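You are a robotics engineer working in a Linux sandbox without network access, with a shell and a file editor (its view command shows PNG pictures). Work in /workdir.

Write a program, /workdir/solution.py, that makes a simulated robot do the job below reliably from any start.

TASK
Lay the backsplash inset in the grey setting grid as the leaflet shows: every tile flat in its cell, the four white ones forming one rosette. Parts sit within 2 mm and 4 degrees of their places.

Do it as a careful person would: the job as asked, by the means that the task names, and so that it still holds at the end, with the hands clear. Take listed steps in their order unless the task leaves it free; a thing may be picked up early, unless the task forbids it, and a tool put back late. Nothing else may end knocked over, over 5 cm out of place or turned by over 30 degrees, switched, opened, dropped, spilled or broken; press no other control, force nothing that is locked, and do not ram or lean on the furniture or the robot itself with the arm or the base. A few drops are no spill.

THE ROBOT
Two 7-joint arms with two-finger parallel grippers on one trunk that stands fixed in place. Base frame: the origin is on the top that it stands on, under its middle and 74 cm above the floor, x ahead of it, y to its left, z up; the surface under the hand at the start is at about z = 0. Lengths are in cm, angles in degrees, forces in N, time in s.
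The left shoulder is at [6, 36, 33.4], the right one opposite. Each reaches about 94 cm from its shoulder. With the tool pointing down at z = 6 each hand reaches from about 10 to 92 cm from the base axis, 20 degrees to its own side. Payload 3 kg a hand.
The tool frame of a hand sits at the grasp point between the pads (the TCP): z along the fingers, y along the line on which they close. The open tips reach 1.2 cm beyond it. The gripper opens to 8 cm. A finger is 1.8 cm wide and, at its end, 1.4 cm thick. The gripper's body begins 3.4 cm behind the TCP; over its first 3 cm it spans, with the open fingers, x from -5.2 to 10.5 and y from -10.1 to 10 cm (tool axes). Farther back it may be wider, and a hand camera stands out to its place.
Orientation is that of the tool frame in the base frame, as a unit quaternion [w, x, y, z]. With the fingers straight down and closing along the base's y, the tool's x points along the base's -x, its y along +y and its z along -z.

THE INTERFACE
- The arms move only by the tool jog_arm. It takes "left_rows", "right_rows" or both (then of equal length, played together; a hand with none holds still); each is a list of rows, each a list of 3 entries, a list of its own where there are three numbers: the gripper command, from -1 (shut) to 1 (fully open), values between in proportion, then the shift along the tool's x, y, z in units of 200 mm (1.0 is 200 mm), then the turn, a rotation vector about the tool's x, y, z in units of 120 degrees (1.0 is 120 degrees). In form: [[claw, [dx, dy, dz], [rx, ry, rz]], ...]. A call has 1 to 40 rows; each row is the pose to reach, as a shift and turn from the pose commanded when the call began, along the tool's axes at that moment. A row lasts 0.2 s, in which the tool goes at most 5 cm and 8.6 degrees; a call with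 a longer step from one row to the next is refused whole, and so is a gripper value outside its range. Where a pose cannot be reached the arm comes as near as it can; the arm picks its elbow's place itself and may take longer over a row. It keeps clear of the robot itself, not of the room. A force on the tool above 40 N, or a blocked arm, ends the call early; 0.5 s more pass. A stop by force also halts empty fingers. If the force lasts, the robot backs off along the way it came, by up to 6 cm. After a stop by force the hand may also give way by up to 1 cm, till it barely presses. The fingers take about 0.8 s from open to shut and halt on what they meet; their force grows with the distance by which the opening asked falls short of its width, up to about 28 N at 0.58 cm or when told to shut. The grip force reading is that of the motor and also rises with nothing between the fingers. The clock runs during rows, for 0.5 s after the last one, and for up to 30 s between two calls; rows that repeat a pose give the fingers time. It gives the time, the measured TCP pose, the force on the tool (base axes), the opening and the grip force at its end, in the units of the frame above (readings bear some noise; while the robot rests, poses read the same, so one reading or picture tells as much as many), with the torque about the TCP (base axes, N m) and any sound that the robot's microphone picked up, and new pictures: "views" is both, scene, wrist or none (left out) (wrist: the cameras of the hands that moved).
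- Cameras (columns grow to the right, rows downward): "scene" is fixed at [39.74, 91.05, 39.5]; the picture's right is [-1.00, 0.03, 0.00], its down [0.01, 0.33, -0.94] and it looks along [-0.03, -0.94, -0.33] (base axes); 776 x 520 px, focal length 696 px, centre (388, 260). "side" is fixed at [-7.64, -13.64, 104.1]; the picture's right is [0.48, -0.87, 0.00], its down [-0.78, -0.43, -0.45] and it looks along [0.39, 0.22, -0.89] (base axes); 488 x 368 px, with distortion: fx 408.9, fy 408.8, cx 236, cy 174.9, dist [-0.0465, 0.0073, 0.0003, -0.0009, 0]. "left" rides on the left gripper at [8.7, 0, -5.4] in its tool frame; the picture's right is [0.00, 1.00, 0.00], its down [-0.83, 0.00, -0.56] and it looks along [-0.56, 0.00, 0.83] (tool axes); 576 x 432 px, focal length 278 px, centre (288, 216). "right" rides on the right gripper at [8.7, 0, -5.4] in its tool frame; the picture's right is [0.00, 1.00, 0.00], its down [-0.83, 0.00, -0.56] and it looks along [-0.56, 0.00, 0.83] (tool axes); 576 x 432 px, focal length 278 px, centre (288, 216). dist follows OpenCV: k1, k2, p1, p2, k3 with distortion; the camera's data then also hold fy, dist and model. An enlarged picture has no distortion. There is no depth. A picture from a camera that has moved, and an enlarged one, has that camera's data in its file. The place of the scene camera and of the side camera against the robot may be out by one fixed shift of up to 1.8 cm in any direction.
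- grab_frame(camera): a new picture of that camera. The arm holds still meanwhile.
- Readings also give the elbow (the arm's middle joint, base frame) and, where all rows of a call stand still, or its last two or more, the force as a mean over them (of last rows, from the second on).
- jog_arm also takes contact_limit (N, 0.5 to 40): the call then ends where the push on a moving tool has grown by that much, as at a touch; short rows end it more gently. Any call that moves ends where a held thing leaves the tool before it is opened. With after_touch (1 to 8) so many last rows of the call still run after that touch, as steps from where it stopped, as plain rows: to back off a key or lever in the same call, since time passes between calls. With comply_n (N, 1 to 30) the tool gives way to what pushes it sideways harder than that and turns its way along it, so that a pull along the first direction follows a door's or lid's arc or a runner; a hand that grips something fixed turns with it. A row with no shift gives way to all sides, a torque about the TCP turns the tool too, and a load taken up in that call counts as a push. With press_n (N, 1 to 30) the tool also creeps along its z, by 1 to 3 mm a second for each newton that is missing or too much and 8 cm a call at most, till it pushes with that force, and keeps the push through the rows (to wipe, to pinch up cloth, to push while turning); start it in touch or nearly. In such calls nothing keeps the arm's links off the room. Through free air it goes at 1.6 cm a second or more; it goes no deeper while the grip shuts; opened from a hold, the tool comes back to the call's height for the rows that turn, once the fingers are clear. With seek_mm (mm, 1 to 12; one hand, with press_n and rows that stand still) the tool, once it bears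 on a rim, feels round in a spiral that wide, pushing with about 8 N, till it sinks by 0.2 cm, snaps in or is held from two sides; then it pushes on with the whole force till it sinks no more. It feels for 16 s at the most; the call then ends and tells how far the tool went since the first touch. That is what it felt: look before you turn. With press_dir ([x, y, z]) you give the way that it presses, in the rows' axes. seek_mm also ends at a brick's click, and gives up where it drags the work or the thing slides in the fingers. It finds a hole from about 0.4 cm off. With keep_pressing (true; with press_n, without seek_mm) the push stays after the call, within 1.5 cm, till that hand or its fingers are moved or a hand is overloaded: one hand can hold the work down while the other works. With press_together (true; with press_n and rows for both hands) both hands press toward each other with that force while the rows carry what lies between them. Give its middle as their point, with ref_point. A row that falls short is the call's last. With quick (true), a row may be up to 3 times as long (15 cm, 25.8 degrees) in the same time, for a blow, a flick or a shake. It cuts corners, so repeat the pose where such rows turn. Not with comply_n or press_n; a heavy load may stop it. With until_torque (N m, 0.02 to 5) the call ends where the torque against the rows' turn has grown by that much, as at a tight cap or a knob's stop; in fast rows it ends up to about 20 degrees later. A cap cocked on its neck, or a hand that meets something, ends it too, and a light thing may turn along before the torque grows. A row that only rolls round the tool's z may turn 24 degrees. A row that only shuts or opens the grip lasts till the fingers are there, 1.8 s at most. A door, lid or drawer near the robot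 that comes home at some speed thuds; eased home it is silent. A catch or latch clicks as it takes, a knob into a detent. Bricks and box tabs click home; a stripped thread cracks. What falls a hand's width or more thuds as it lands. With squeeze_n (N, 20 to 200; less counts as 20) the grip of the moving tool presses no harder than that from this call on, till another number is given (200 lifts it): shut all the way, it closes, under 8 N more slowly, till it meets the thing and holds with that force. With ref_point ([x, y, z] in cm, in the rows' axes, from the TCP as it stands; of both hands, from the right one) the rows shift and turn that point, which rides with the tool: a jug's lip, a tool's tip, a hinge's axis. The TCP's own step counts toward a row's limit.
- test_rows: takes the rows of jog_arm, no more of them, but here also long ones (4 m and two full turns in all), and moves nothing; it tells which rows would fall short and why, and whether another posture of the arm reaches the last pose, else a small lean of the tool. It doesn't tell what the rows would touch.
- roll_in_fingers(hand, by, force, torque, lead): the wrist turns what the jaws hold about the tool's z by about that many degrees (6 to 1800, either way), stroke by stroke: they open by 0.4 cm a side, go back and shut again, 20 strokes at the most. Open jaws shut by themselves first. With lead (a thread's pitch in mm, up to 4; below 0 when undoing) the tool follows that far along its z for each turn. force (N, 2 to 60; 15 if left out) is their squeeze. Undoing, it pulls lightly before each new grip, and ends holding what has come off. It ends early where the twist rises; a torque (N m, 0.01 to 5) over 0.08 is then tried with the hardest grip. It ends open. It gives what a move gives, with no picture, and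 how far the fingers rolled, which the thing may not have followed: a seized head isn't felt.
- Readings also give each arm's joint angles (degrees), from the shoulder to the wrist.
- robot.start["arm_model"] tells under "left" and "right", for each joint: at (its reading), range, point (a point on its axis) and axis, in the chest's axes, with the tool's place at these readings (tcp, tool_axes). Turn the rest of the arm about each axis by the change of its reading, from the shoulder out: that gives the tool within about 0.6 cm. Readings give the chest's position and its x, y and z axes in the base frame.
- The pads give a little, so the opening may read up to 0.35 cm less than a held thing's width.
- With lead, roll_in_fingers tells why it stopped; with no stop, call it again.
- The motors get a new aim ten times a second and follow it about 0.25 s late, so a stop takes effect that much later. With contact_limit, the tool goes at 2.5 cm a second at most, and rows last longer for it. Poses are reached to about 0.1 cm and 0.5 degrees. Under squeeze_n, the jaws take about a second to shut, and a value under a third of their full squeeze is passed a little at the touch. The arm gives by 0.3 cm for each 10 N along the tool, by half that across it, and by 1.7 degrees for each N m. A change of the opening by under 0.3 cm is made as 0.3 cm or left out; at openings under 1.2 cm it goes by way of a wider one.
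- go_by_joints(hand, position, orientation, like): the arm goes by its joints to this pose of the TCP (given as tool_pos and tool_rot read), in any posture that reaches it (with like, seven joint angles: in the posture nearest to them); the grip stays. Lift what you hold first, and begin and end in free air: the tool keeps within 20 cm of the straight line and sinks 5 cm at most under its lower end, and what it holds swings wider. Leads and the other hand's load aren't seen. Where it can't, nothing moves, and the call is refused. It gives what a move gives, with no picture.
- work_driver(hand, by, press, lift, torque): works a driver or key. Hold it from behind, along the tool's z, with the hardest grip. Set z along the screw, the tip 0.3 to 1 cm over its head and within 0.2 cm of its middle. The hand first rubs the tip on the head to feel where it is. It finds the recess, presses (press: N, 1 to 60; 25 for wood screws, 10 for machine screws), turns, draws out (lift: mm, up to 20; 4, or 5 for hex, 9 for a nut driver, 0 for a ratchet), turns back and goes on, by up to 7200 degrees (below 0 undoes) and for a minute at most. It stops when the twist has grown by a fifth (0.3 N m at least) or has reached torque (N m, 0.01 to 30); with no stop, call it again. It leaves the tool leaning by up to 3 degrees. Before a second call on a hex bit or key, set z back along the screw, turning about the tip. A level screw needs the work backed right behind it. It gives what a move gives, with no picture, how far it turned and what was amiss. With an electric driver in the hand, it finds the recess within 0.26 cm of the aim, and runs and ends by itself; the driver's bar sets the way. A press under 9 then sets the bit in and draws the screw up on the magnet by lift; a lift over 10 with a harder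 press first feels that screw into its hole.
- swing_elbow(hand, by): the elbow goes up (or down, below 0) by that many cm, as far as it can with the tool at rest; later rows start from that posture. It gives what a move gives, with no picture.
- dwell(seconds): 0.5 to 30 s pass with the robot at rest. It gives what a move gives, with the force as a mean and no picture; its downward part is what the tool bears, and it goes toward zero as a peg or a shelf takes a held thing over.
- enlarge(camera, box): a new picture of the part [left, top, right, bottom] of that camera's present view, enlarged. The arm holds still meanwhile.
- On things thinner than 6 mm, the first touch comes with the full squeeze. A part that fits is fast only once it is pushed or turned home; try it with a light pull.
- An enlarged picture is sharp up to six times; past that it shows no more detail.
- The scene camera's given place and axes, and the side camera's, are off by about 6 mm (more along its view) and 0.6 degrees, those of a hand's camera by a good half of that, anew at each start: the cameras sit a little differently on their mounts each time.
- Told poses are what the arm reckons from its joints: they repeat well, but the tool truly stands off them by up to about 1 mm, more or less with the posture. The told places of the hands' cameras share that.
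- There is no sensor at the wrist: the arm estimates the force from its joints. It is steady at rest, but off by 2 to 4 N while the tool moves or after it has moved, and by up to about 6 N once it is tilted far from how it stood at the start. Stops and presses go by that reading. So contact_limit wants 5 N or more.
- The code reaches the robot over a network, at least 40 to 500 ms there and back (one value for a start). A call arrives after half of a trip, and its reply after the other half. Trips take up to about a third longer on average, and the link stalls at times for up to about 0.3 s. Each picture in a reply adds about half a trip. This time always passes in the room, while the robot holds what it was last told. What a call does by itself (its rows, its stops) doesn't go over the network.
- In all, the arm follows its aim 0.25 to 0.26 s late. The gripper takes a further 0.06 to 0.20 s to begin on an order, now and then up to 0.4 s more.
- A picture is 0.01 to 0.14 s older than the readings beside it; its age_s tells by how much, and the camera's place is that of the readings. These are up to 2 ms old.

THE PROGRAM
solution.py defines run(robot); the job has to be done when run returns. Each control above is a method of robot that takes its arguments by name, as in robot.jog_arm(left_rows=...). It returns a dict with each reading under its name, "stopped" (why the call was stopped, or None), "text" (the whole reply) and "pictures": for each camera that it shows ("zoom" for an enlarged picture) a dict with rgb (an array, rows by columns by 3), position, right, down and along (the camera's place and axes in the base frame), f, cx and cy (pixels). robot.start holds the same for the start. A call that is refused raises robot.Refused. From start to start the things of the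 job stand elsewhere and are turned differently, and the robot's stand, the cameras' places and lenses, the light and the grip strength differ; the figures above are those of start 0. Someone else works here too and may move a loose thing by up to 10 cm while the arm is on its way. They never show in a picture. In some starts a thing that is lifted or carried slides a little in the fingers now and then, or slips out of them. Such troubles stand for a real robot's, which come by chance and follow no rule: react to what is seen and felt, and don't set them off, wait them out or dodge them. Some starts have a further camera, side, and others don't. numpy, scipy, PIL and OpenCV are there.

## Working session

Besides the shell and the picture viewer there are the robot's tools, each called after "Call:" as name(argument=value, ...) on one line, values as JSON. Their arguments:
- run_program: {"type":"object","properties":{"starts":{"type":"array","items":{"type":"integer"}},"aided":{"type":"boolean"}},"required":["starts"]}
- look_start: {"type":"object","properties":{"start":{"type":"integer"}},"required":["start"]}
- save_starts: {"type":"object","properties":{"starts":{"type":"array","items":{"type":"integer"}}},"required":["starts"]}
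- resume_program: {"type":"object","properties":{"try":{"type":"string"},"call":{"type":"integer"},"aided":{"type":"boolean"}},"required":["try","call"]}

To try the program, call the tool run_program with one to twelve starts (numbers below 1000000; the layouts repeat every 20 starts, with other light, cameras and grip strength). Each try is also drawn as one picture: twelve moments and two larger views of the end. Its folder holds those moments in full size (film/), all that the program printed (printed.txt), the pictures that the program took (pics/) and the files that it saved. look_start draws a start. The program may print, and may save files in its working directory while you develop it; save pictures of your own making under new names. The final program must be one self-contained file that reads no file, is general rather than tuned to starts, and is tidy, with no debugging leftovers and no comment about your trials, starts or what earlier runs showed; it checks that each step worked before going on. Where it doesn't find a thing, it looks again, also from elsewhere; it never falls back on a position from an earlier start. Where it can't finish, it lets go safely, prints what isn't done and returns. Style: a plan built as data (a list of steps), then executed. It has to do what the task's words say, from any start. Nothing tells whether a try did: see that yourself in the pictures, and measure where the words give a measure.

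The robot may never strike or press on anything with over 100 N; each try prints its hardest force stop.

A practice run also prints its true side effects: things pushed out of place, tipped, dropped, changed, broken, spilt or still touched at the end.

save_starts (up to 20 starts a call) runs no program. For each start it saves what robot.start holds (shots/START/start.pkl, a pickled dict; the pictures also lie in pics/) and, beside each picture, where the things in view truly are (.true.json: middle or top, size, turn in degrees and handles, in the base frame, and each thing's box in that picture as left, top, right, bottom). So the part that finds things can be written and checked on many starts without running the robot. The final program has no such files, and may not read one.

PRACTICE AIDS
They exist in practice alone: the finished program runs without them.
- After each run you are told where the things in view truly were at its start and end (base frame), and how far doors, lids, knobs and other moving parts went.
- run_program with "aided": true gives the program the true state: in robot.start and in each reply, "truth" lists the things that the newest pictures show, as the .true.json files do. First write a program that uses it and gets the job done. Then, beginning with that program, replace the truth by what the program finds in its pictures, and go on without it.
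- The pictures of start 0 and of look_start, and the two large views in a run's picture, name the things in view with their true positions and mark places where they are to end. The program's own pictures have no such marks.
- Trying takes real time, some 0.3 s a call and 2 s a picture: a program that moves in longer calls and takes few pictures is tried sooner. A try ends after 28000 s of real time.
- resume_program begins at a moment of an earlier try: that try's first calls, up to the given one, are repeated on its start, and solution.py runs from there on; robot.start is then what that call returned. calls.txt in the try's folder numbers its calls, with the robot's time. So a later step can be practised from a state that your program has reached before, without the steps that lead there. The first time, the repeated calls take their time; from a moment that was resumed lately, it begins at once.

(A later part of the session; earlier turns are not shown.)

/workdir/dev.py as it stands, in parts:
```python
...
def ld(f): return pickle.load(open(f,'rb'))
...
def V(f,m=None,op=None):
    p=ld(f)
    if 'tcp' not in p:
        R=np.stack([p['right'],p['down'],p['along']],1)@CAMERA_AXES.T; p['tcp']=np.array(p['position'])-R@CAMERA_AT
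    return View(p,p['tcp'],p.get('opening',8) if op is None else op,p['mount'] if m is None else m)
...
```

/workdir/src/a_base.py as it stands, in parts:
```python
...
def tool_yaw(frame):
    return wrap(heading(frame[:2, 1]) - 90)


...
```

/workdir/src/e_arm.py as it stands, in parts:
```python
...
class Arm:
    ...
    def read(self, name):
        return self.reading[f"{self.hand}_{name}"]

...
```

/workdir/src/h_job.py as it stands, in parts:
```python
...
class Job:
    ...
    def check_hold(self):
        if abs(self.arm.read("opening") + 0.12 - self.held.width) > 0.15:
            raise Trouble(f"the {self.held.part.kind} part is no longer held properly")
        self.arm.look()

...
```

View /workdir/runs/019_start1/film.png

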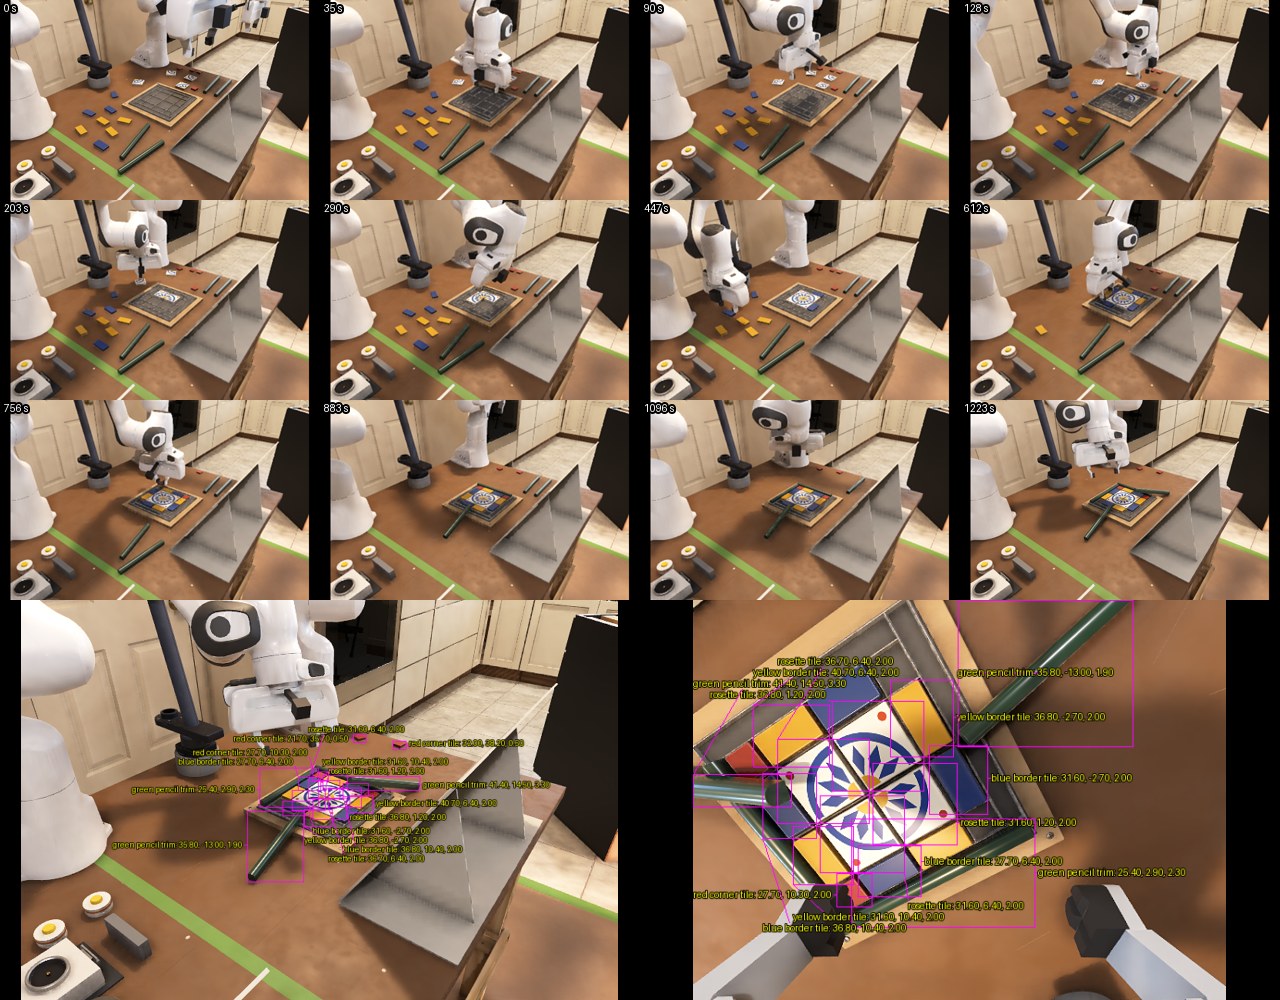

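```bash
cd /workdir && grep -B7 'TROUBLE in put: the .* fell short' runs/019_start1/log.txt | cut -c1-220; ls runs/019_start1/*.pkl | tail -45 | sed 's/.*\///; s/.pkl//' | tr '\n' ' '; python3 - <<'E'
exec(open('dev.py').read())
for f in sorted(glob.glob('runs/019_start1/v*check_hold.pkl'))[-4:]:
    p=ld(f); print(f[-20:],p['t'],p['tcp'],tool_yaw(V(f).tool))
E
awk '$2>955 && $2<970' runs/019_start1/calls.txt | tr '\n' ';'
```

```text
    text stops so far: 2, the hardest at 40 N
957s put [35.081 -5.256  2.119] yaw 1.0 tilt 0.0
    text stops so far: 2, the hardest at 40 N
    text stops so far: 2, the hardest at 40 N
  pic 55 check_hold
    text stops so far: 2, the hardest at 40 N
    text stops so far: 2, the hardest at 40 N
  TROUBLE in put: the left arm fell short of its aim
--
    text stops so far: 2, the hardest at 40 N
1050s put [35.074 -4.587  2.119] yaw -178.9 tilt 0.0
    text stops so far: 2, the hardest at 40 N
    text stops so far: 2, the hardest at 40 N
  pic 69 check_hold
    text stops so far: 2, the hardest at 40 N
    text stops so far: 2, the hardest at 40 N
  TROUBLE in put: the right arm fell short of its aim
v050_check_hold v051_run v052_run v053_pick v054_pick v055_check_hold v056_check_hold v057_look_round v058_look_round v059_look_from v060_look_from v061_look_from v062_look_from v063_look_from v064_look_from v065_look_from v066_look_from v067_pick v068_pick v069_check_hold v070_check_hold v071_look_round v072_look_round v073_look_from v074_look_from v075_look_from v076_look_from v077_look_from v078_look_from v079_look_from v080_look_from v081_pick v082_pick v083_look_round v084_look_round v085_look_from v086_look_from v087_look_from v088_look_from v089_look_from v090_look_from v091_look_from v092_look_from v093_run v094_run /v055_check_hold.pkl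 963.5 [35.06 -5.32  5.66] -179.10161566206517
/v056_check_hold.pkl 972.9 [45.03 30.    5.59] -90.01786646560524
/v069_check_hold.pkl 1054.6 [34.95 -4.51  5.65] -179.4328396830336
/v070_check_hold.pkl 1064.1 [44.94 30.31  5.62] 89.94723098380524
682 955.4 s jog_arm;683 956.7 s jog_arm;684 957.0 s test_rows;685 962.5 s jog_arm;686 963.5 s jog_arm;687 964.6 s jog_arm;688 965.5 s jog_arm;689 966.9 s jog_arm;690 967.2 s test_rows;691 967.5 s test_rows;
```

```bash
cd /workdir && ls && wc -l src/*.py && cat build.sh && cat src/a_base.py src/b_grid.py
```

```text
an.py
build.sh
calib_an.py
calib_an2.py
data
dev.py
exp1.py
exp2.py
exp3.py
hooks.py
lg.sh
lib0.py
mkstate.py
mont.py
pics
runs
shots
solution.py
src
start0
t_cal.py
t_cal2.py
t_col.py
t_det.py
t_draw.py
t_hold.py
t_leaf.py
t_leafpat.py
t_plan.py
t_seat.py
t_slide.py
tmp
  250 src/a_base.py
   90 src/b_grid.py
  177 src/c_parts.py
   28 src/d_leaflet.py
  115 src/e_arm.py
  110 src/f_table.py
  196 src/g_plan.py
  349 src/h_job.py
 1315 total
#!/bin/bash
cd /workdir; cat src/*.py "$@" > solution.py; python3 -c "import ast;ast.parse(open('solution.py').read())"; python3 -m pyflakes solution.py 2>/dev/null; wc -l solution.py
"""Lay the backsplash inset: rosette, blue and yellow border, red corners, green trims.

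Lengths are in cm, angles in degrees.  Poses are 4 x 4 matrices in the base frame; a part's
frame lies in the middle of its underside with x along its length.
"""
import itertools
from dataclasses import dataclass
from functools import lru_cache

import cv2
import numpy as np
from scipy import ndimage
from scipy.spatial.transform import Rotation

# The kit.
SIZE = {"rosette": (4.8, 4.8, 1.0), "blue": (4.8, 2.4, 1.0), "yellow": (4.8, 2.4, 1.0),
        "red": (2.4, 2.4, 1.0), "trim": (17.2, 1.4, 1.6)}
PERIOD = {"rosette": 360, "blue": 180, "yellow": 180, "red": 90, "trim": 180}
CELL = {"rosette": (2.575, 2.575, 0), "blue": (6.525, -2.575, 90), "yellow": (6.525, 2.575, 90),
        "red": (6.525, 6.525, 0), "trim": (8.775, 0.875, 90)}
FOOT, EDGE_RADIUS = 0.35, 0.12
RIBS = (5.15, 7.9, 9.65)
LEAFLET_WIDTH, LEAFLET_SLOPE = 42.1, 60.0
FRAME_HALF, FRAME_Z, FLOOR_Z, RIB_Z = 11.7, 1.2, 1.5, 1.95

# The robot.
SIDE = {"left": 1, "right": -1}
OTHER = {"left": "right", "right": "left"}
BASE = {"left": np.array([6.0, 36.0]), "right": np.array([6.0, -36.0])}
SHOULDER_Z, BASE_FOOT, POST_RADIUS = 33.4, np.array([7.4, 9.7]), 5.0
BASE_KEEP_OFF, POST_KEEP_OFF = 10.8, 8.0
TABLE_EDGE = 41.9
NEXT_JOB = ((0, -37.6, 3.8), (0, -43.5, 7.5), (48, -43.5, 30))
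TIP, LET_GO, CARRY_Z, HUB = 1.22, 0.7, 3.8, (27.0, 0.0)
CAMERA_AT = np.array([8.7, 0.0, -5.35])
CAMERA_AXES = np.array([[0.0, -0.827, -0.5622], [1.0, 0.0, 0.0], [0.0, -0.5622, 0.827]])


# ---------------------------------------------------------------- geometry

def pose(position=(0, 0, 0), rotation=None):
    result = np.eye(4)
    result[:3, 3] = position
    if rotation is not None:
        result[:3, :3] = rotation
    return result


def turn(axis, angle):
    return Rotation.from_euler(axis, angle, degrees=True).as_matrix()


def flat_pose(x, y, z, yaw):
    return pose((x, y, z), turn("z", yaw))


def nudge(vector):
    """The pose of a shift and a rotation vector."""
    return pose(vector[:3], Rotation.from_rotvec(vector[3:6], degrees=True).as_matrix())


def shifted(frame, shift):
    return pose(frame[:3, 3] + shift, frame[:3, :3])


def raised(frame, z):
    return shifted(frame, (0, 0, z - frame[2, 3]))


def inverse(frame):
    return np.linalg.inv(frame)


def apply(frame, points):
    return np.asarray(points, float) @ frame[:3, :3].T + frame[:3, 3]


def wrap(angle, period=360):
    return (angle + period / 2) % period - period / 2


def heading(vector):
    return np.degrees(np.arctan2(vector[1], vector[0]))


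def direction(angle):
    return np.array([np.cos(np.radians(angle)), np.sin(np.radians(angle)), 0.0])


def yaw_of(frame):
    return heading(frame[:2, 0])


def tilt_of(frame):
    return np.degrees(np.arccos(np.clip(frame[2, 2], -1, 1)))


def apart(a, b):
    """Level distance between two poses."""
    return np.linalg.norm(a[:2, 3] - b[:2, 3])


def angle_between(a, b):
    return np.degrees(Rotation.from_matrix(a[:3, :3].T @ b[:3, :3]).magnitude())


def tool_axes(yaw=0.0, tilt=0.0):
    """Fingers down; at yaw 0 the camera is on the robot's side, and tilt raises it."""
    return turn("z", yaw) @ turn("y", tilt) @ np.diag([-1.0, 1.0, -1.0])


def tool_yaw(frame):
    return wrap(heading(frame[:2, 1]) - 90)


def box_points(low, high, step=None):
    """The corners of a box, or a lattice through it."""
    counts = [2 if step is None else int(np.ceil((b - a) / step)) + 1 for a, b in zip(low, high)]
    axes = [np.linspace(a, b, n) for a, b, n in zip(low, high, counts)]
    return np.stack(np.meshgrid(*axes, indexing="ij"), -1).reshape(-1, 3)


def part_points(kind, step=None):
    length, width, height = SIZE[kind]
    return box_points((-length / 2, -width / 2, 0), (length / 2, width / 2, height), step)


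def finger_boxes(opening):
    """Pads and shanks of both fingers in the tool frame."""
    half = opening / 2
    boxes = []
    for side in (1, -1):
        boxes.append(((-0.92, side * half, -0.65), (0.92, side * (half + 1.45), TIP)))
        boxes.append(((-1.1, side * (half + 0.7), -3.4), (1.1, side * (half + 2.7), -0.6)))
    return [(np.minimum(a, b), np.maximum(a, b)) for a, b in boxes]


# ---------------------------------------------------------------- pictures

class View:
    """A picture of a hand's camera, with the camera's pose corrected by its mount."""

    def __init__(self, picture, tcp, opening, mount):
        self.rgb = picture["rgb"].astype(np.float32)
        self.f = picture["f"]
        self.centre = np.array([picture["cx"], picture["cy"]])
        axes = Rotation.from_matrix(np.stack([picture["right"], picture["down"], picture["along"]], 1))
        self.tool = pose(tcp, (axes * Rotation.from_matrix(CAMERA_AXES).inv()).as_matrix())
        self.told = pose(apply(self.tool, CAMERA_AT), axes.as_matrix())
        self.opening = opening
        self.remount(mount)

    def remount(self, mount):
        self.frame = self.told @ nudge(mount)
        self.eye = self.frame[:3, 3]
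        self.clear = np.zeros(self.rgb.shape[:2], np.uint8)
        self.clear[3:-3, 3:-3] = 1
        for low, high in finger_boxes(self.opening) + [((-2.3, -10, -6), (2.3, 10, -3.4))]:
            self.cover(apply(self.tool, box_points(np.subtract(low, 0.08), np.add(high, 0.08))))

    def cover(self, points):
        """Mark what lies behind the hull of these points as hidden."""
        depth = (points - self.eye) @ self.frame[:3, 2]
        if depth.min() > 0.2:
            hull = cv2.convexHull(np.round(self.project(points)).astype(np.int32))
            cv2.fillConvexPoly(self.clear, hull, 0)

    def project(self, points, frame=None):
        frame = self.frame if frame is None else frame
        local = (np.asarray(points) - frame[:3, 3]) @ frame[:3, :3]
        return self.centre + self.f * local[..., :2] / np.maximum(local[..., 2:], 0.05)

    def sample(self, pixels, image=None):
        image = self.rgb if image is None else image
        grid = np.clip(pixels - 0.5, -9, 9999).astype(np.float32)
        grid = grid.reshape(len(grid), -1, 2)
        values = cv2.remap(image, grid[..., 0], grid[..., 1], cv2.INTER_LINEAR)
        return values.reshape(pixels.shape[:-1] + image.shape[2:])

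    def shows(self, pixels):
        return self.sample(pixels, self.clear.astype(np.float32)) > 0.99

    def scale(self, point):
        """Pixels a cm at this point."""
        return self.f / np.linalg.norm(point - self.eye)


class Chart:
    """A level patch of the table as a raster: rows run along x and columns along y."""

    def __init__(self, centre, half, step):
        self.step = step
        self.origin = np.asarray(centre[:2], float) - half
        count = np.round(2 * np.broadcast_to(half, 2) / step).astype(int) + 1
        cells = np.stack(np.meshgrid(*map(np.arange, count), indexing="ij"), -1)
        self.xy = self.origin + cells * step

    def render(self, view, z):
        pixels = view.project(np.dstack([self.xy, np.full(self.xy.shape[:2], z)]))
        return view.sample(pixels), view.shows(pixels)

    def stamp(self, length, width, yaw, reach):
        """A turned rectangle with soft edges, in a raster that spans reach each way."""
        span = np.arange(-round(reach / self.step), round(reach / self.step) + 1) * self.step
        local = np.stack(np.meshgrid(span, span, indexing="ij"), -1) @ turn("z", yaw)[:2, :2]
        inside = np.min(np.array([length, width]) / 2 - np.abs(local), -1)
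        return np.clip(inside / self.step + 0.5, 0, 1).astype(np.float32)


def peak(response, at):
    """Place (between the samples) and height of the peak at this sample of each row."""
    at = np.clip(at, 1, response.shape[1] - 2)
    rows = np.arange(len(at))
    before, top, after = response[rows, at - 1], response[rows, at], response[rows, at + 1]
    offset = 0.5 * (before - after) / np.minimum(before - 2 * top + after, -1e-9)
    return at + np.clip(offset, -0.5, 0.5), np.where(top >= np.maximum(before, after), top, 0)


def robust_fit(misses, x, expected, spread, scale, rounds=5):
    """Least squares in which misses beyond scale count little and x keeps near what is expected."""
    x, hold = np.array(x, float), 1 / np.square(spread)
    for _ in range(rounds):
        miss = misses(x)
        slope = np.stack([misses(x + step) - miss for step in np.eye(len(x)) * 1e-3], 1) / 1e-3
        weighted = slope.T / (1 + (miss / scale) ** 2) / (4 * scale) ** 2
        x -= np.linalg.solve(weighted @ slope + np.diag(hold), weighted @ miss + hold * (x - expected))
    return x


def along_lines(lines, step, least=1):
    """Points along line segments, with their directions."""
    points, ways = [], []
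    for start, end in lines:
        way = np.subtract(end, start)
        count = max(int(np.linalg.norm(way) / step), least)
        points.append(start + np.outer((np.arange(count) + 0.5) / count, way))
        ways.append(np.tile(way / np.linalg.norm(way), (count, 1)))
    return np.concatenate(points), np.concatenate(ways)


def cross_profiles(view, points, ways, offsets):
    """The picture's colours across model lines, at these offsets in pixels."""
    pixels = view.project(points)
    tangent = view.project(points + 0.02 * ways) - pixels
    tangent /= np.linalg.norm(tangent, axis=1, keepdims=True) + 1e-9
    normal = np.stack([-tangent[:, 1], tangent[:, 0]], 1)
    across = pixels[:, None] + normal[:, None] * offsets[None, :, None]
    colours = view.sample(across[:, :, None] + tangent[:, None, None] * np.arange(-2, 3)[:, None])
    return pixels, normal, colours.mean(2)


# ---------------------------------------------------------------- the grid

def rib_lines():
    inner, border, outer = RIBS
    quarter = [((inner, -border, 0), (inner, border, 0)), ((border, -border, 0), (border, outer, 0)),
               ((outer, -outer, 0), (outer, outer, 0)), ((0, 0, 0), (border, 0, 0))]
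    return [np.array(line) @ turn("z", 90 * k).T + (0, 0, RIB_Z) for k in range(4) for line in quarter]


RIB_POINTS, RIB_WAYS = along_lines(rib_lines(), 0.4)


def spot_grid(view):
    """The rough pose of the grey square in its wooden frame, or None."""
    chart = Chart((35, 0), (30, 40), 0.25)
    colour, shown = chart.render(view, FLOOR_Z)
    warmth = (colour[..., 0] - colour[..., 2]) / (colour[..., 0] + colour[..., 2] + 10)
    warmth = np.where(shown, warmth, np.median(warmth[shown])).astype(np.float32)
    best = (0.6, None)
    for yaw in np.arange(-45, 45, 1.5):
        whole = chart.stamp(2 * FRAME_HALF, 2 * FRAME_HALF, yaw, 17)
        grey = chart.stamp(2 * RIBS[2], 2 * RIBS[2], yaw, 17)
        pattern = whole * grey.sum() / whole.sum() - grey
        mean, square, match = (cv2.filter2D(image, -1, kernel) for image, kernel in
                               ((warmth, whole), (warmth ** 2, whole), (warmth, pattern)))
        spread = np.maximum(square - mean ** 2 / whole.sum(), 1.0)
        score = match / np.sqrt(spread * (pattern ** 2).sum())
        at = np.unravel_index(score.argmax(), score.shape)
        if score[at] > best[0]:
            best = (score[at], flat_pose(*chart.xy[at], 0, yaw))
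    return best[1]


def rib_ridges(view, grid, reach):
    """How much each rib point looks like a bright line at offsets up to reach (cm)."""
    points, ways = apply(grid, RIB_POINTS), RIB_WAYS @ grid[:3, :3].T
    across = np.cross(ways, (0, 0, 1))
    span = reach * view.scale(grid[:3, 3]) * 1.5 + 4
    offsets = np.arange(-span, span, 0.25)
    pixels, normal, colours = cross_profiles(view, points, ways, offsets)
    gain = ((view.project(points + 0.01 * across) - pixels) * normal).sum(1) / 0.01
    ridge = -ndimage.gaussian_filter1d(colours.mean(2), 3.5, axis=1, order=2) * 3.5 ** 2
    ridge /= ndimage.uniform_filter1d(colours.mean(2), 25, axis=1) + 20
    limit = np.minimum(np.maximum(reach * np.abs(gain), 1.5), span - 3)
    shown = np.all([view.shows(pixels + k * normal * (limit[:, None] + 2)) for k in (-1, 0, 1)], 0)
    ridge[(np.abs(offsets) > limit[:, None]) | ~shown[:, None]] = 0
    return pixels, normal, gain, offsets, np.maximum(ridge, 0), shown


def slide_onto_ribs(view, grid, reach=1.3):
    """The grid shifted to where its ribs best cover the picture's bright lines."""
    _, _, gain, offsets, ridge, _ = rib_ridges(view, grid, reach)
    across = np.cross(RIB_WAYS, (0, 0, 1))
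    shifts = np.arange(-reach, reach, 0.03)
    found = [0.0, 0.0, 0.0]
    for axis in (0, 1):
        votes = sum(np.interp(shifts * across[i, axis] * gain[i], offsets, np.minimum(ridge[i], 0.08))
                    for i in np.flatnonzero(np.abs(across[:, axis]) > 0.5))
        found[axis] = shifts[ndimage.gaussian_filter1d(votes, 4).argmax()]
    return grid @ pose(found)


def rib_marks(view, grid, reach):
    """Rib points that are found in the picture: their numbers, pixels and normals."""
    pixels, normal, _, offsets, ridge, shown = rib_ridges(view, grid, reach)
    at, height = peak(ridge, ridge.argmax(1))
    found = np.flatnonzero(height > 0.03)
    offset = np.interp(at, np.arange(len(offsets)), offsets)
    return found, (pixels + normal * offset[:, None])[found], normal[found], shown.sum()


def calibrate(views, grid, mount):
    """Fit the camera's mount and the grid's pose to pictures of the empty grid.

    Also returns the share of the ribs in view that the fit explains.
    """
    def misses(x):
        points = apply(flat_pose(x[6], x[7], 0, x[8]), RIB_POINTS)
        return np.concatenate([((view.project(points[found], view.told @ nudge(x)) - pixels) * normal).sum(1)
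                               for view, (found, pixels, normal, _) in zip(views, marks)])

    x = np.r_[mount, grid[:2, 3], yaw_of(grid)]
    for reach, scale in ((0.55, 1.5), (0.3, 0.8), (0.15, 0.5), (0.1, 0.4)):
        marks = [rib_marks(view, slide_onto_ribs(view, grid) if reach > 0.5 else grid, reach) for view in views]
        x = robust_fit(misses, x, np.r_[np.zeros(6), x[6:]], (0.25, 0.25, 0.6, 0.4, 0.4, 0.4, 2, 2, 3), scale)
        grid = flat_pose(x[6], x[7], 0, x[8])
        for view in views:
            view.remount(x[:6])
    return grid, x[:6], np.sum(np.abs(misses(x)) < 0.8) / max(sum(mark[3] for mark in marks), 1)
```

```bash
cd /workdir && cat src/c_parts.py src/d_leaflet.py src/e_arm.py
```

```text
# ---------------------------------------------------------------- the parts

FLAT = (0.5, 0.5, 0.01, 0.01, 0.01, 8)


@dataclass(eq=False)
class Part:
    kind: str
    frame: np.ndarray
    laid: bool = False


def arc(radius, start=0, end=90, count=13):
    return np.array([radius * direction(angle)[:2] for angle in np.linspace(start, end, count)])


def rosette_print():
    """Outlines of the blue ring and petals on a white tile; the rosette's heart is at -x, -y."""
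    petal = np.array([(1.06, 0), (2.29, 0.48), (3.42, 0), (2.29, -0.48)])
    blue = [np.vstack([arc(4.19), arc(3.62)[::-1]])] + [petal @ turn("z", a)[:2, :2].T for a in (15, 45, 75)]
    return [shape - 2.24 for shape in blue]


def sections(kind):
    """The glazed body seen along x and along y: corners (across, z), each with its edge's half length."""
    length, width, height = SIZE[kind]
    if kind == "trim":
        profile = np.vstack([arc(0.7, 0, 180) + (0, 0.9), [(-0.7, 0.05), (0.7, 0.05)]])
        ends = [(side * (length / 2 - inset), z, half) for side in (1, -1)
                for inset, z, half in ((0, 0.05, 0.5), (0, 0.9, 0.0), (0.0, height, 0.1))]
        return np.c_[profile, np.full(len(profile), length / 2 - 0.3)], np.array(ends)
    corner = arc(EDGE_RADIUS, count=5)
    return [np.array([(side * (across / 2 - EDGE_RADIUS + a), z, along / 2 - 0.25) for side in (1, -1)
                      for a, z in [(a, height - EDGE_RADIUS + b) for a, b in corner] + [(EDGE_RADIUS, FOOT)]])
            for across, along in ((width, length), (length, width))]


def outline(kind, eye):
    """The lines that bound the part's glaze, as seen from this point of its own frame."""
    lines = []
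    for along, section in enumerate(sections(kind)):
        rays = section[:, :2] - (eye[1 - along], eye[2])
        angles = wrap(np.degrees(np.arctan2(rays[:, 1], rays[:, 0])) - heading(rays.mean(0)))
        for across, z, half in section[[angles.argmin(), angles.argmax()]]:
            if half > 0 and (kind != "rosette" or z > 0.6):
                lines.append([np.insert([across, z], along, end) for end in (-half, half)])
    if kind == "rosette":
        for shape in rosette_print():
            corners = np.c_[shape, np.ones(len(shape))]
            lines += [(0.85 * a + 0.15 * b, 0.15 * a + 0.85 * b) for a, b in zip(corners, np.roll(corners, -1, 0))]
    return lines


@dataclass
class Marks:
    points: np.ndarray
    lengthwise: np.ndarray
    pixels: np.ndarray
    normals: np.ndarray
    found: np.ndarray


def edge_marks(view, kind, frame, reach, lowest=0.0):
    """Points of the part's outline that are in view, with the edge that the picture has near each."""
    points, ways = along_lines(outline(kind, apply(inverse(frame), view.eye)), 0.2, 8 if kind == "trim" else 1)
    lengthwise = np.abs(ways[:, 0]) > 0.7
    placed, ways = apply(frame, points), ways @ frame[:3, :3].T
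    inward = np.cross(apply(frame, (0, 0, 0.7)) - placed, ways)
    ways *= np.sign((inward * (placed - view.eye)).sum(1, keepdims=True))
    scale = view.f / np.linalg.norm(placed - view.eye, axis=1, keepdims=True)
    limit = np.maximum(reach * scale, 1.6)
    offsets = np.arange(-limit.max() - 4, limit.max() + 6, 0.25)
    pixels, normal, colours = cross_profiles(view, placed, ways, offsets)
    slope = ndimage.gaussian_filter1d(colours, 3, axis=1, order=1) * 7.5 / (colours.mean(1, keepdims=True) + 12)
    edge = np.linalg.norm(slope - 0.7 * slope.mean(2, keepdims=True), axis=2)
    merit = edge * (edge == ndimage.maximum_filter1d(edge, 5, axis=1))
    if kind != "rosette":
        span = int(np.clip(0.15 * np.median(scale), 2, 10) * 4)
        further = np.roll(ndimage.maximum_filter1d(merit, span, axis=1), -span // 2 - 1, 1)
        gleam = (points[:, 2:] > 0.6) & (further > np.maximum(0.35 * merit, 0.08))
        glaze = np.roll(ndimage.uniform_filter1d(glaze_likeness(kind, colours), 8, axis=1), -12, 1)
        merit = merit * np.where(gleam, 0.3, 1) * (1 - 0.8 * glaze)
    at, height = peak(edge, (merit * np.exp(-(offsets / limit) ** 4)).argmax(1))
    offset = np.interp(at, np.arange(len(offsets)), offsets)[:, None]
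    shown = np.all([view.shows(pixels + k * normal * np.minimum(limit + 1, 3)) for k in (-1, 0, 1)], 0)
    shown &= points[:, 2] >= lowest
    return Marks(*(column[shown] for column in (points, lengthwise, pixels + normal * offset, normal, height > 0.05)))


def fit_part(kind, frame, views, spread, reaches=(0.45, 0.25, 0.12), lowest=0.0):
    """The part's pose that fits the pictures best, and the share of its outline that they bear out.

    The spread tells how far each shift and turn may be off.  Edges under the lowest height are left out.
    """
    def misses(x):
        moved = frame @ nudge(x)
        return np.concatenate([((view.project(apply(moved, mark.points)) - mark.pixels) * mark.normals).sum(1) / scale
                               for view, mark, scale in zip(views, marks, scales)])

    views = [view for view in views if view.shows(view.project(apply(frame, part_points(kind, 1.5)))).any()]
    if not views:
        return frame, 0.0
    scales = [view.scale(frame[:3, 3]) for view in views]
    x = np.zeros(6)
    for reach in reaches:
        marks = [edge_marks(view, kind, frame @ nudge(x), reach, lowest) for view in views]
        x = robust_fit(lambda x: misses(x)[np.concatenate([mark.found for mark in marks])], x, 0, spread, reach / 4)
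    slack = np.concatenate([np.full(len(mark.found), max(1 / scale, 0.06)) for mark, scale in zip(marks, scales)])
    good = np.concatenate([mark.found for mark in marks]) & (np.abs(misses(x)) < slack)
    lengthwise = np.concatenate([mark.lengthwise for mark in marks])
    shares = [good[group].mean() for group in (lengthwise, ~lengthwise) if group.sum() > 5]
    return frame @ nudge(x), min(shares, default=0.0)


def glaze_likeness(kind, colour):
    """How much each colour looks like this kind's glaze, from 0 to 1; for a rosette, like its print."""
    def ramp(value, none, full):
        return np.clip((value - none) / (full - none), 0, 1)

    red, green, blue = np.moveaxis(np.log(colour + 8), -1, 0)
    coolness = blue - red
    greenness = green - red - 0.465 * coolness
    if kind == "rosette":
        return ndimage.gaussian_filter(red, 6) - red
    if kind == "blue":
        return ramp(coolness, -0.15, 0.15) * ramp(greenness, 0.03, -0.03)
    if kind == "yellow":
        return ramp(greenness, 0.08, 0.2) * ramp(coolness, -0.3, -0.5) * ramp(green - red, 0.08, 0.02)
    if kind == "red":
        return ramp(greenness, -0.06, -0.16) * ramp(coolness, -0.1, -0.3)
    return ramp(greenness, 0.03, 0.1) * ramp(coolness, -0.5, -0.35) * ramp(green, np.log(170), np.log(120))


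def print_stamp(chart, yaw):
    reach = round(3.2 / chart.step)
    fine = np.zeros((8 * (2 * reach + 1),) * 2, np.uint8)
    for shape in rosette_print():
        corners = (shape @ turn("z", yaw)[:2, :2].T / chart.step + reach + 0.5) * 8 - 0.5
        cv2.fillPoly(fine, [np.round(corners[:, ::-1]).astype(np.int32)], 255)
    return cv2.resize(fine, None, fx=1 / 8, fy=1 / 8, interpolation=cv2.INTER_AREA).astype(np.float32) / 255


def match(kind, chart, likeness, yaw):
    """How well a part that is turned by yaw would explain the likeness at each place."""
    def total(image, kernel):
        return cv2.filter2D(image, -1, kernel, borderType=cv2.BORDER_CONSTANT)

    length, width, _ = SIZE[kind]
    if kind == "rosette":
        face, ink = chart.stamp(4.5, 4.5, yaw, 3.2), print_stamp(chart, yaw)
        pattern = ink - face * ink.sum() / face.sum()
        spread = total(likeness ** 2, face) - total(likeness, face) ** 2 / face.sum()
        return total(likeness, pattern) / np.sqrt(np.maximum(spread, 0.005 * face.sum()) * (pattern ** 2).sum())
    reach = np.hypot(length, width) / 2 + 0.8
    face = chart.stamp(length, width, yaw, reach)
    rim = chart.stamp(length + 1.2, width + 1.2, yaw, reach) - face
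    return total(likeness, face / face.sum() - 0.5 * rim / rim.sum())


def spot_parts(kind, views, centre, half, z=0.0):
    """Rough poses of parts of this kind that lie on the level z, the likeliest first."""
    chart = Chart(centre, half, 0.18)
    likeness, count = 0, 0
    for view in views:
        colour, shown = chart.render(view, z + (1.1 if kind == "trim" else 1.0))
        likeness, count = likeness + glaze_likeness(kind, colour) * shown, count + shown
    likeness = (likeness / np.maximum(count, 1)).astype(np.float32)
    yaws = np.arange(0, PERIOD[kind], 2.5 if kind == "trim" else 7.5)
    scores = np.stack([match(kind, chart, likeness, yaw) for yaw in yaws])
    best, frames = scores.max(0), []
    while best.max() > (0.45 if kind == "rosette" else 0.3):
        at = np.unravel_index(best.argmax(), best.shape)
        frames.append(flat_pose(*chart.xy[at], z, yaws[scores[:, at[0], at[1]].argmax()]))
        local = np.abs((chart.xy - chart.xy[at]) @ frames[-1][:2, :2])
        best[np.all(local < np.array(SIZE[kind][:2]) * (0.8, 0.75), -1)] = 0
    return frames[:10]

# ---------------------------------------------------------------- the leaflet's stand

def paperness(colour):
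    red, green, blue = np.moveaxis(np.log(colour + 8), -1, 0)
    return green + 1.5 * np.minimum(green - red, -0.12)


def spot_leaflet(views):
    """The pose of the middle of the leaflet's lower edge, x pointing away from the robot; or None."""
    chart = Chart((56, 0), np.array((16, 50)), 0.2)
    renders = [chart.render(view, 0) for view in views]
    count = sum(shown.astype(int) for _, shown in renders)
    paper = sum(paperness(colour) * shown for colour, shown in renders) / np.maximum(count, 1)
    paper = np.where(count > 0, paper, np.median(paper[count > 0])).astype(np.float32)
    span = np.arange(-130, 131) * chart.step
    best = (0.15, None)
    for yaw in np.arange(-20, 20.1, 0.5):
        ahead, aside = np.moveaxis(np.stack(np.meshgrid(span[70:-70], span, indexing="ij"), -1) @ turn("z", yaw)[:2, :2], -1, 0)
        beyond = np.abs(aside) - LEAFLET_WIDTH / 2
        inside = (beyond < 0) & (ahead > 0) & (ahead < 1)
        outside = ((beyond < 0) & (ahead < 0) & (ahead > -1)) | ((beyond > 0) & (beyond < 3) & (ahead > 0) & (ahead < 1))
        score = cv2.filter2D(paper, -1, inside / inside.sum() - outside / outside.sum())
        score[chart.xy[..., 0] < 46.5] = 0
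        at = np.unravel_index(score.argmax(), score.shape)
        if score[at] > best[0]:
            best = (score[at], flat_pose(*chart.xy[at], 0, yaw) @ pose((-0.5, 0, 0)))
    return best[1]

# ---------------------------------------------------------------- one arm

class Trouble(Exception):
    """A step that did not work as planned."""


def wrist_twist(hand, tool):
    """How far this pose turns the wrist from the middle of its range."""
    middle = heading(tool[:2, 3] - BASE[hand]) - 45 * SIDE[hand]
    return wrap(tool_yaw(tool) - middle)


def between(hand, start, end, step):
    """Poses on the straight way from start to end, turning the way round that the wrist allows."""
    swing = wrap(heading(end[:2, 3] - BASE[hand]) - heading(start[:2, 3] - BASE[hand]))
    spin = wrist_twist(hand, end) - wrist_twist(hand, start) + swing
    if abs(wrap(spin)) < 20:
        spin = wrap(spin)
    lean = Rotation.from_matrix(start[:3, :3].T @ turn("z", -spin) @ end[:3, :3]).as_rotvec()
    shift = end[:3, 3] - start[:3, 3]
    angle = abs(spin) + np.degrees(np.linalg.norm(lean))
    count = int(np.ceil(max(np.linalg.norm(shift) / step - 1e-6, angle / min(2.5 * step + 1, 8), 1)))
    return [pose(start[:3, 3] + shift * k, turn("z", spin * k) @ start[:3, :3] @ Rotation.from_rotvec(lean * k).as_matrix())
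            for k in np.arange(1, count + 1) / count]


class Arm:
    """One arm with its gripper and camera."""

    def __init__(self, robot, hand):
        self.robot, self.hand = robot, hand
        self.reading = robot.start
        self.aim = self.tool
        self.grip = 8.0
        self.mount = np.zeros(6)
        self.grid = None

    def read(self, name):
        return self.reading[f"{self.hand}_{name}"]

    @property
    def tool(self):
        return pose(self.read("tool_pos"), Rotation.from_quat(np.roll(self.read("tool_rot"), -1)).as_matrix())

    def path(self, goals, step=4.0):
        goals = [self.aim] + list(goals)
        return [p for start, end in zip(goals, goals[1:]) for p in between(self.hand, start, end, step)]

    def rows(self, poses):
        rows, last = [], np.zeros(3)
        for move in [inverse(self.aim) @ p for p in poses]:
            short = Rotation.from_matrix(move[:3, :3]).as_rotvec(degrees=True)
            long = short * (1 - 360 / max(np.linalg.norm(short), 1e-9))
            last = long if np.linalg.norm(last) > 90 and long @ last > 0 else short
            rows.append([self.grip / 4 - 1, (move[:3, 3] / 20).tolist(), (last / 120).tolist()])
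        return {f"{self.hand}_rows": rows}

    def reaches(self, goals):
        """Whether the arm can follow the straight ways through these poses."""
        poses = self.path(goals)
        keep = np.unique(np.round(np.linspace(len(poses) - 1, 0, 40)).astype(int))
        try:
            return "fall short" not in self.robot.test_rows(**self.rows([poses[i] for i in keep]))["text"]
        except self.robot.Refused:
            return False

    def play(self, poses, **options):
        """Send the poses as rows.  Returns why the arm stopped early, if it did."""
        for first in range(0, len(poses), 40):
            chunk = poses[first:first + 40]
            self.reading = self.robot.jog_arm(**self.rows(chunk), **options)
            if self.reading["stopped"]:
                self.aim = pose(self.tool[:3, 3], min([self.aim] + chunk, key=lambda p: np.linalg.norm(
                    p[:3, 3] - self.tool[:3, 3]) + 0.1 * angle_between(p, self.tool))[:3, :3])
                return self.reading["stopped"]
            self.aim = chunk[-1]
        return None

    def move(self, *goals, step=4.0):
        """Go through free air, and make sure that the tool has arrived."""
        for _ in range(2):
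            stopped = self.play(self.path(goals, step))
            if stopped:
                raise Trouble(f"the {self.hand} arm stopped: {stopped}")
            if np.linalg.norm(self.tool[:3, 3] - self.aim[:3, 3]) < 0.22 and angle_between(self.tool, self.aim) < 0.8:
                return
            self.aim, goals = self.tool, goals[-1:]
        raise Trouble(f"the {self.hand} arm fell short of its aim")

    def feel(self, goal, limit=7, step=0.3):
        """Creep toward the goal.  Returns whether the tool met something on the way."""
        return bool(self.play(self.path([goal], step), contact_limit=limit))

    def settle(self, goal):
        """Creep on to the goal, making up for what the arm missed its last aim by."""
        miss = self.tool[:3, 3] - self.aim[:3, 3]
        twist = wrap(tool_yaw(self.tool) - tool_yaw(self.aim))
        return self.feel(pose(goal[:3, 3] - miss, turn("z", -twist) @ goal[:3, :3]), step=0.2)

    def set_grip(self, opening):
        self.grip = opening
        self.play([self.aim] * 3)

    def look(self):
        self.play([self.aim], views="wrist")
        return View(self.reading["pictures"][self.hand], self.tool[:3, 3], self.read("opening"), self.mount)

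    def zoom(self, view, point, times):
        """A closer look at a point of the view that was just taken."""
        half = view.centre / times
        middle = np.clip(view.project(point), half, 2 * view.centre - half)
        box = np.round(np.r_[middle - half, middle + half]).astype(int).tolist()
        picture = self.robot.enlarge(camera=self.hand, box=box)["pictures"]["zoom"]
        return View(picture, self.tool[:3, 3], self.read("opening"), self.mount)
```

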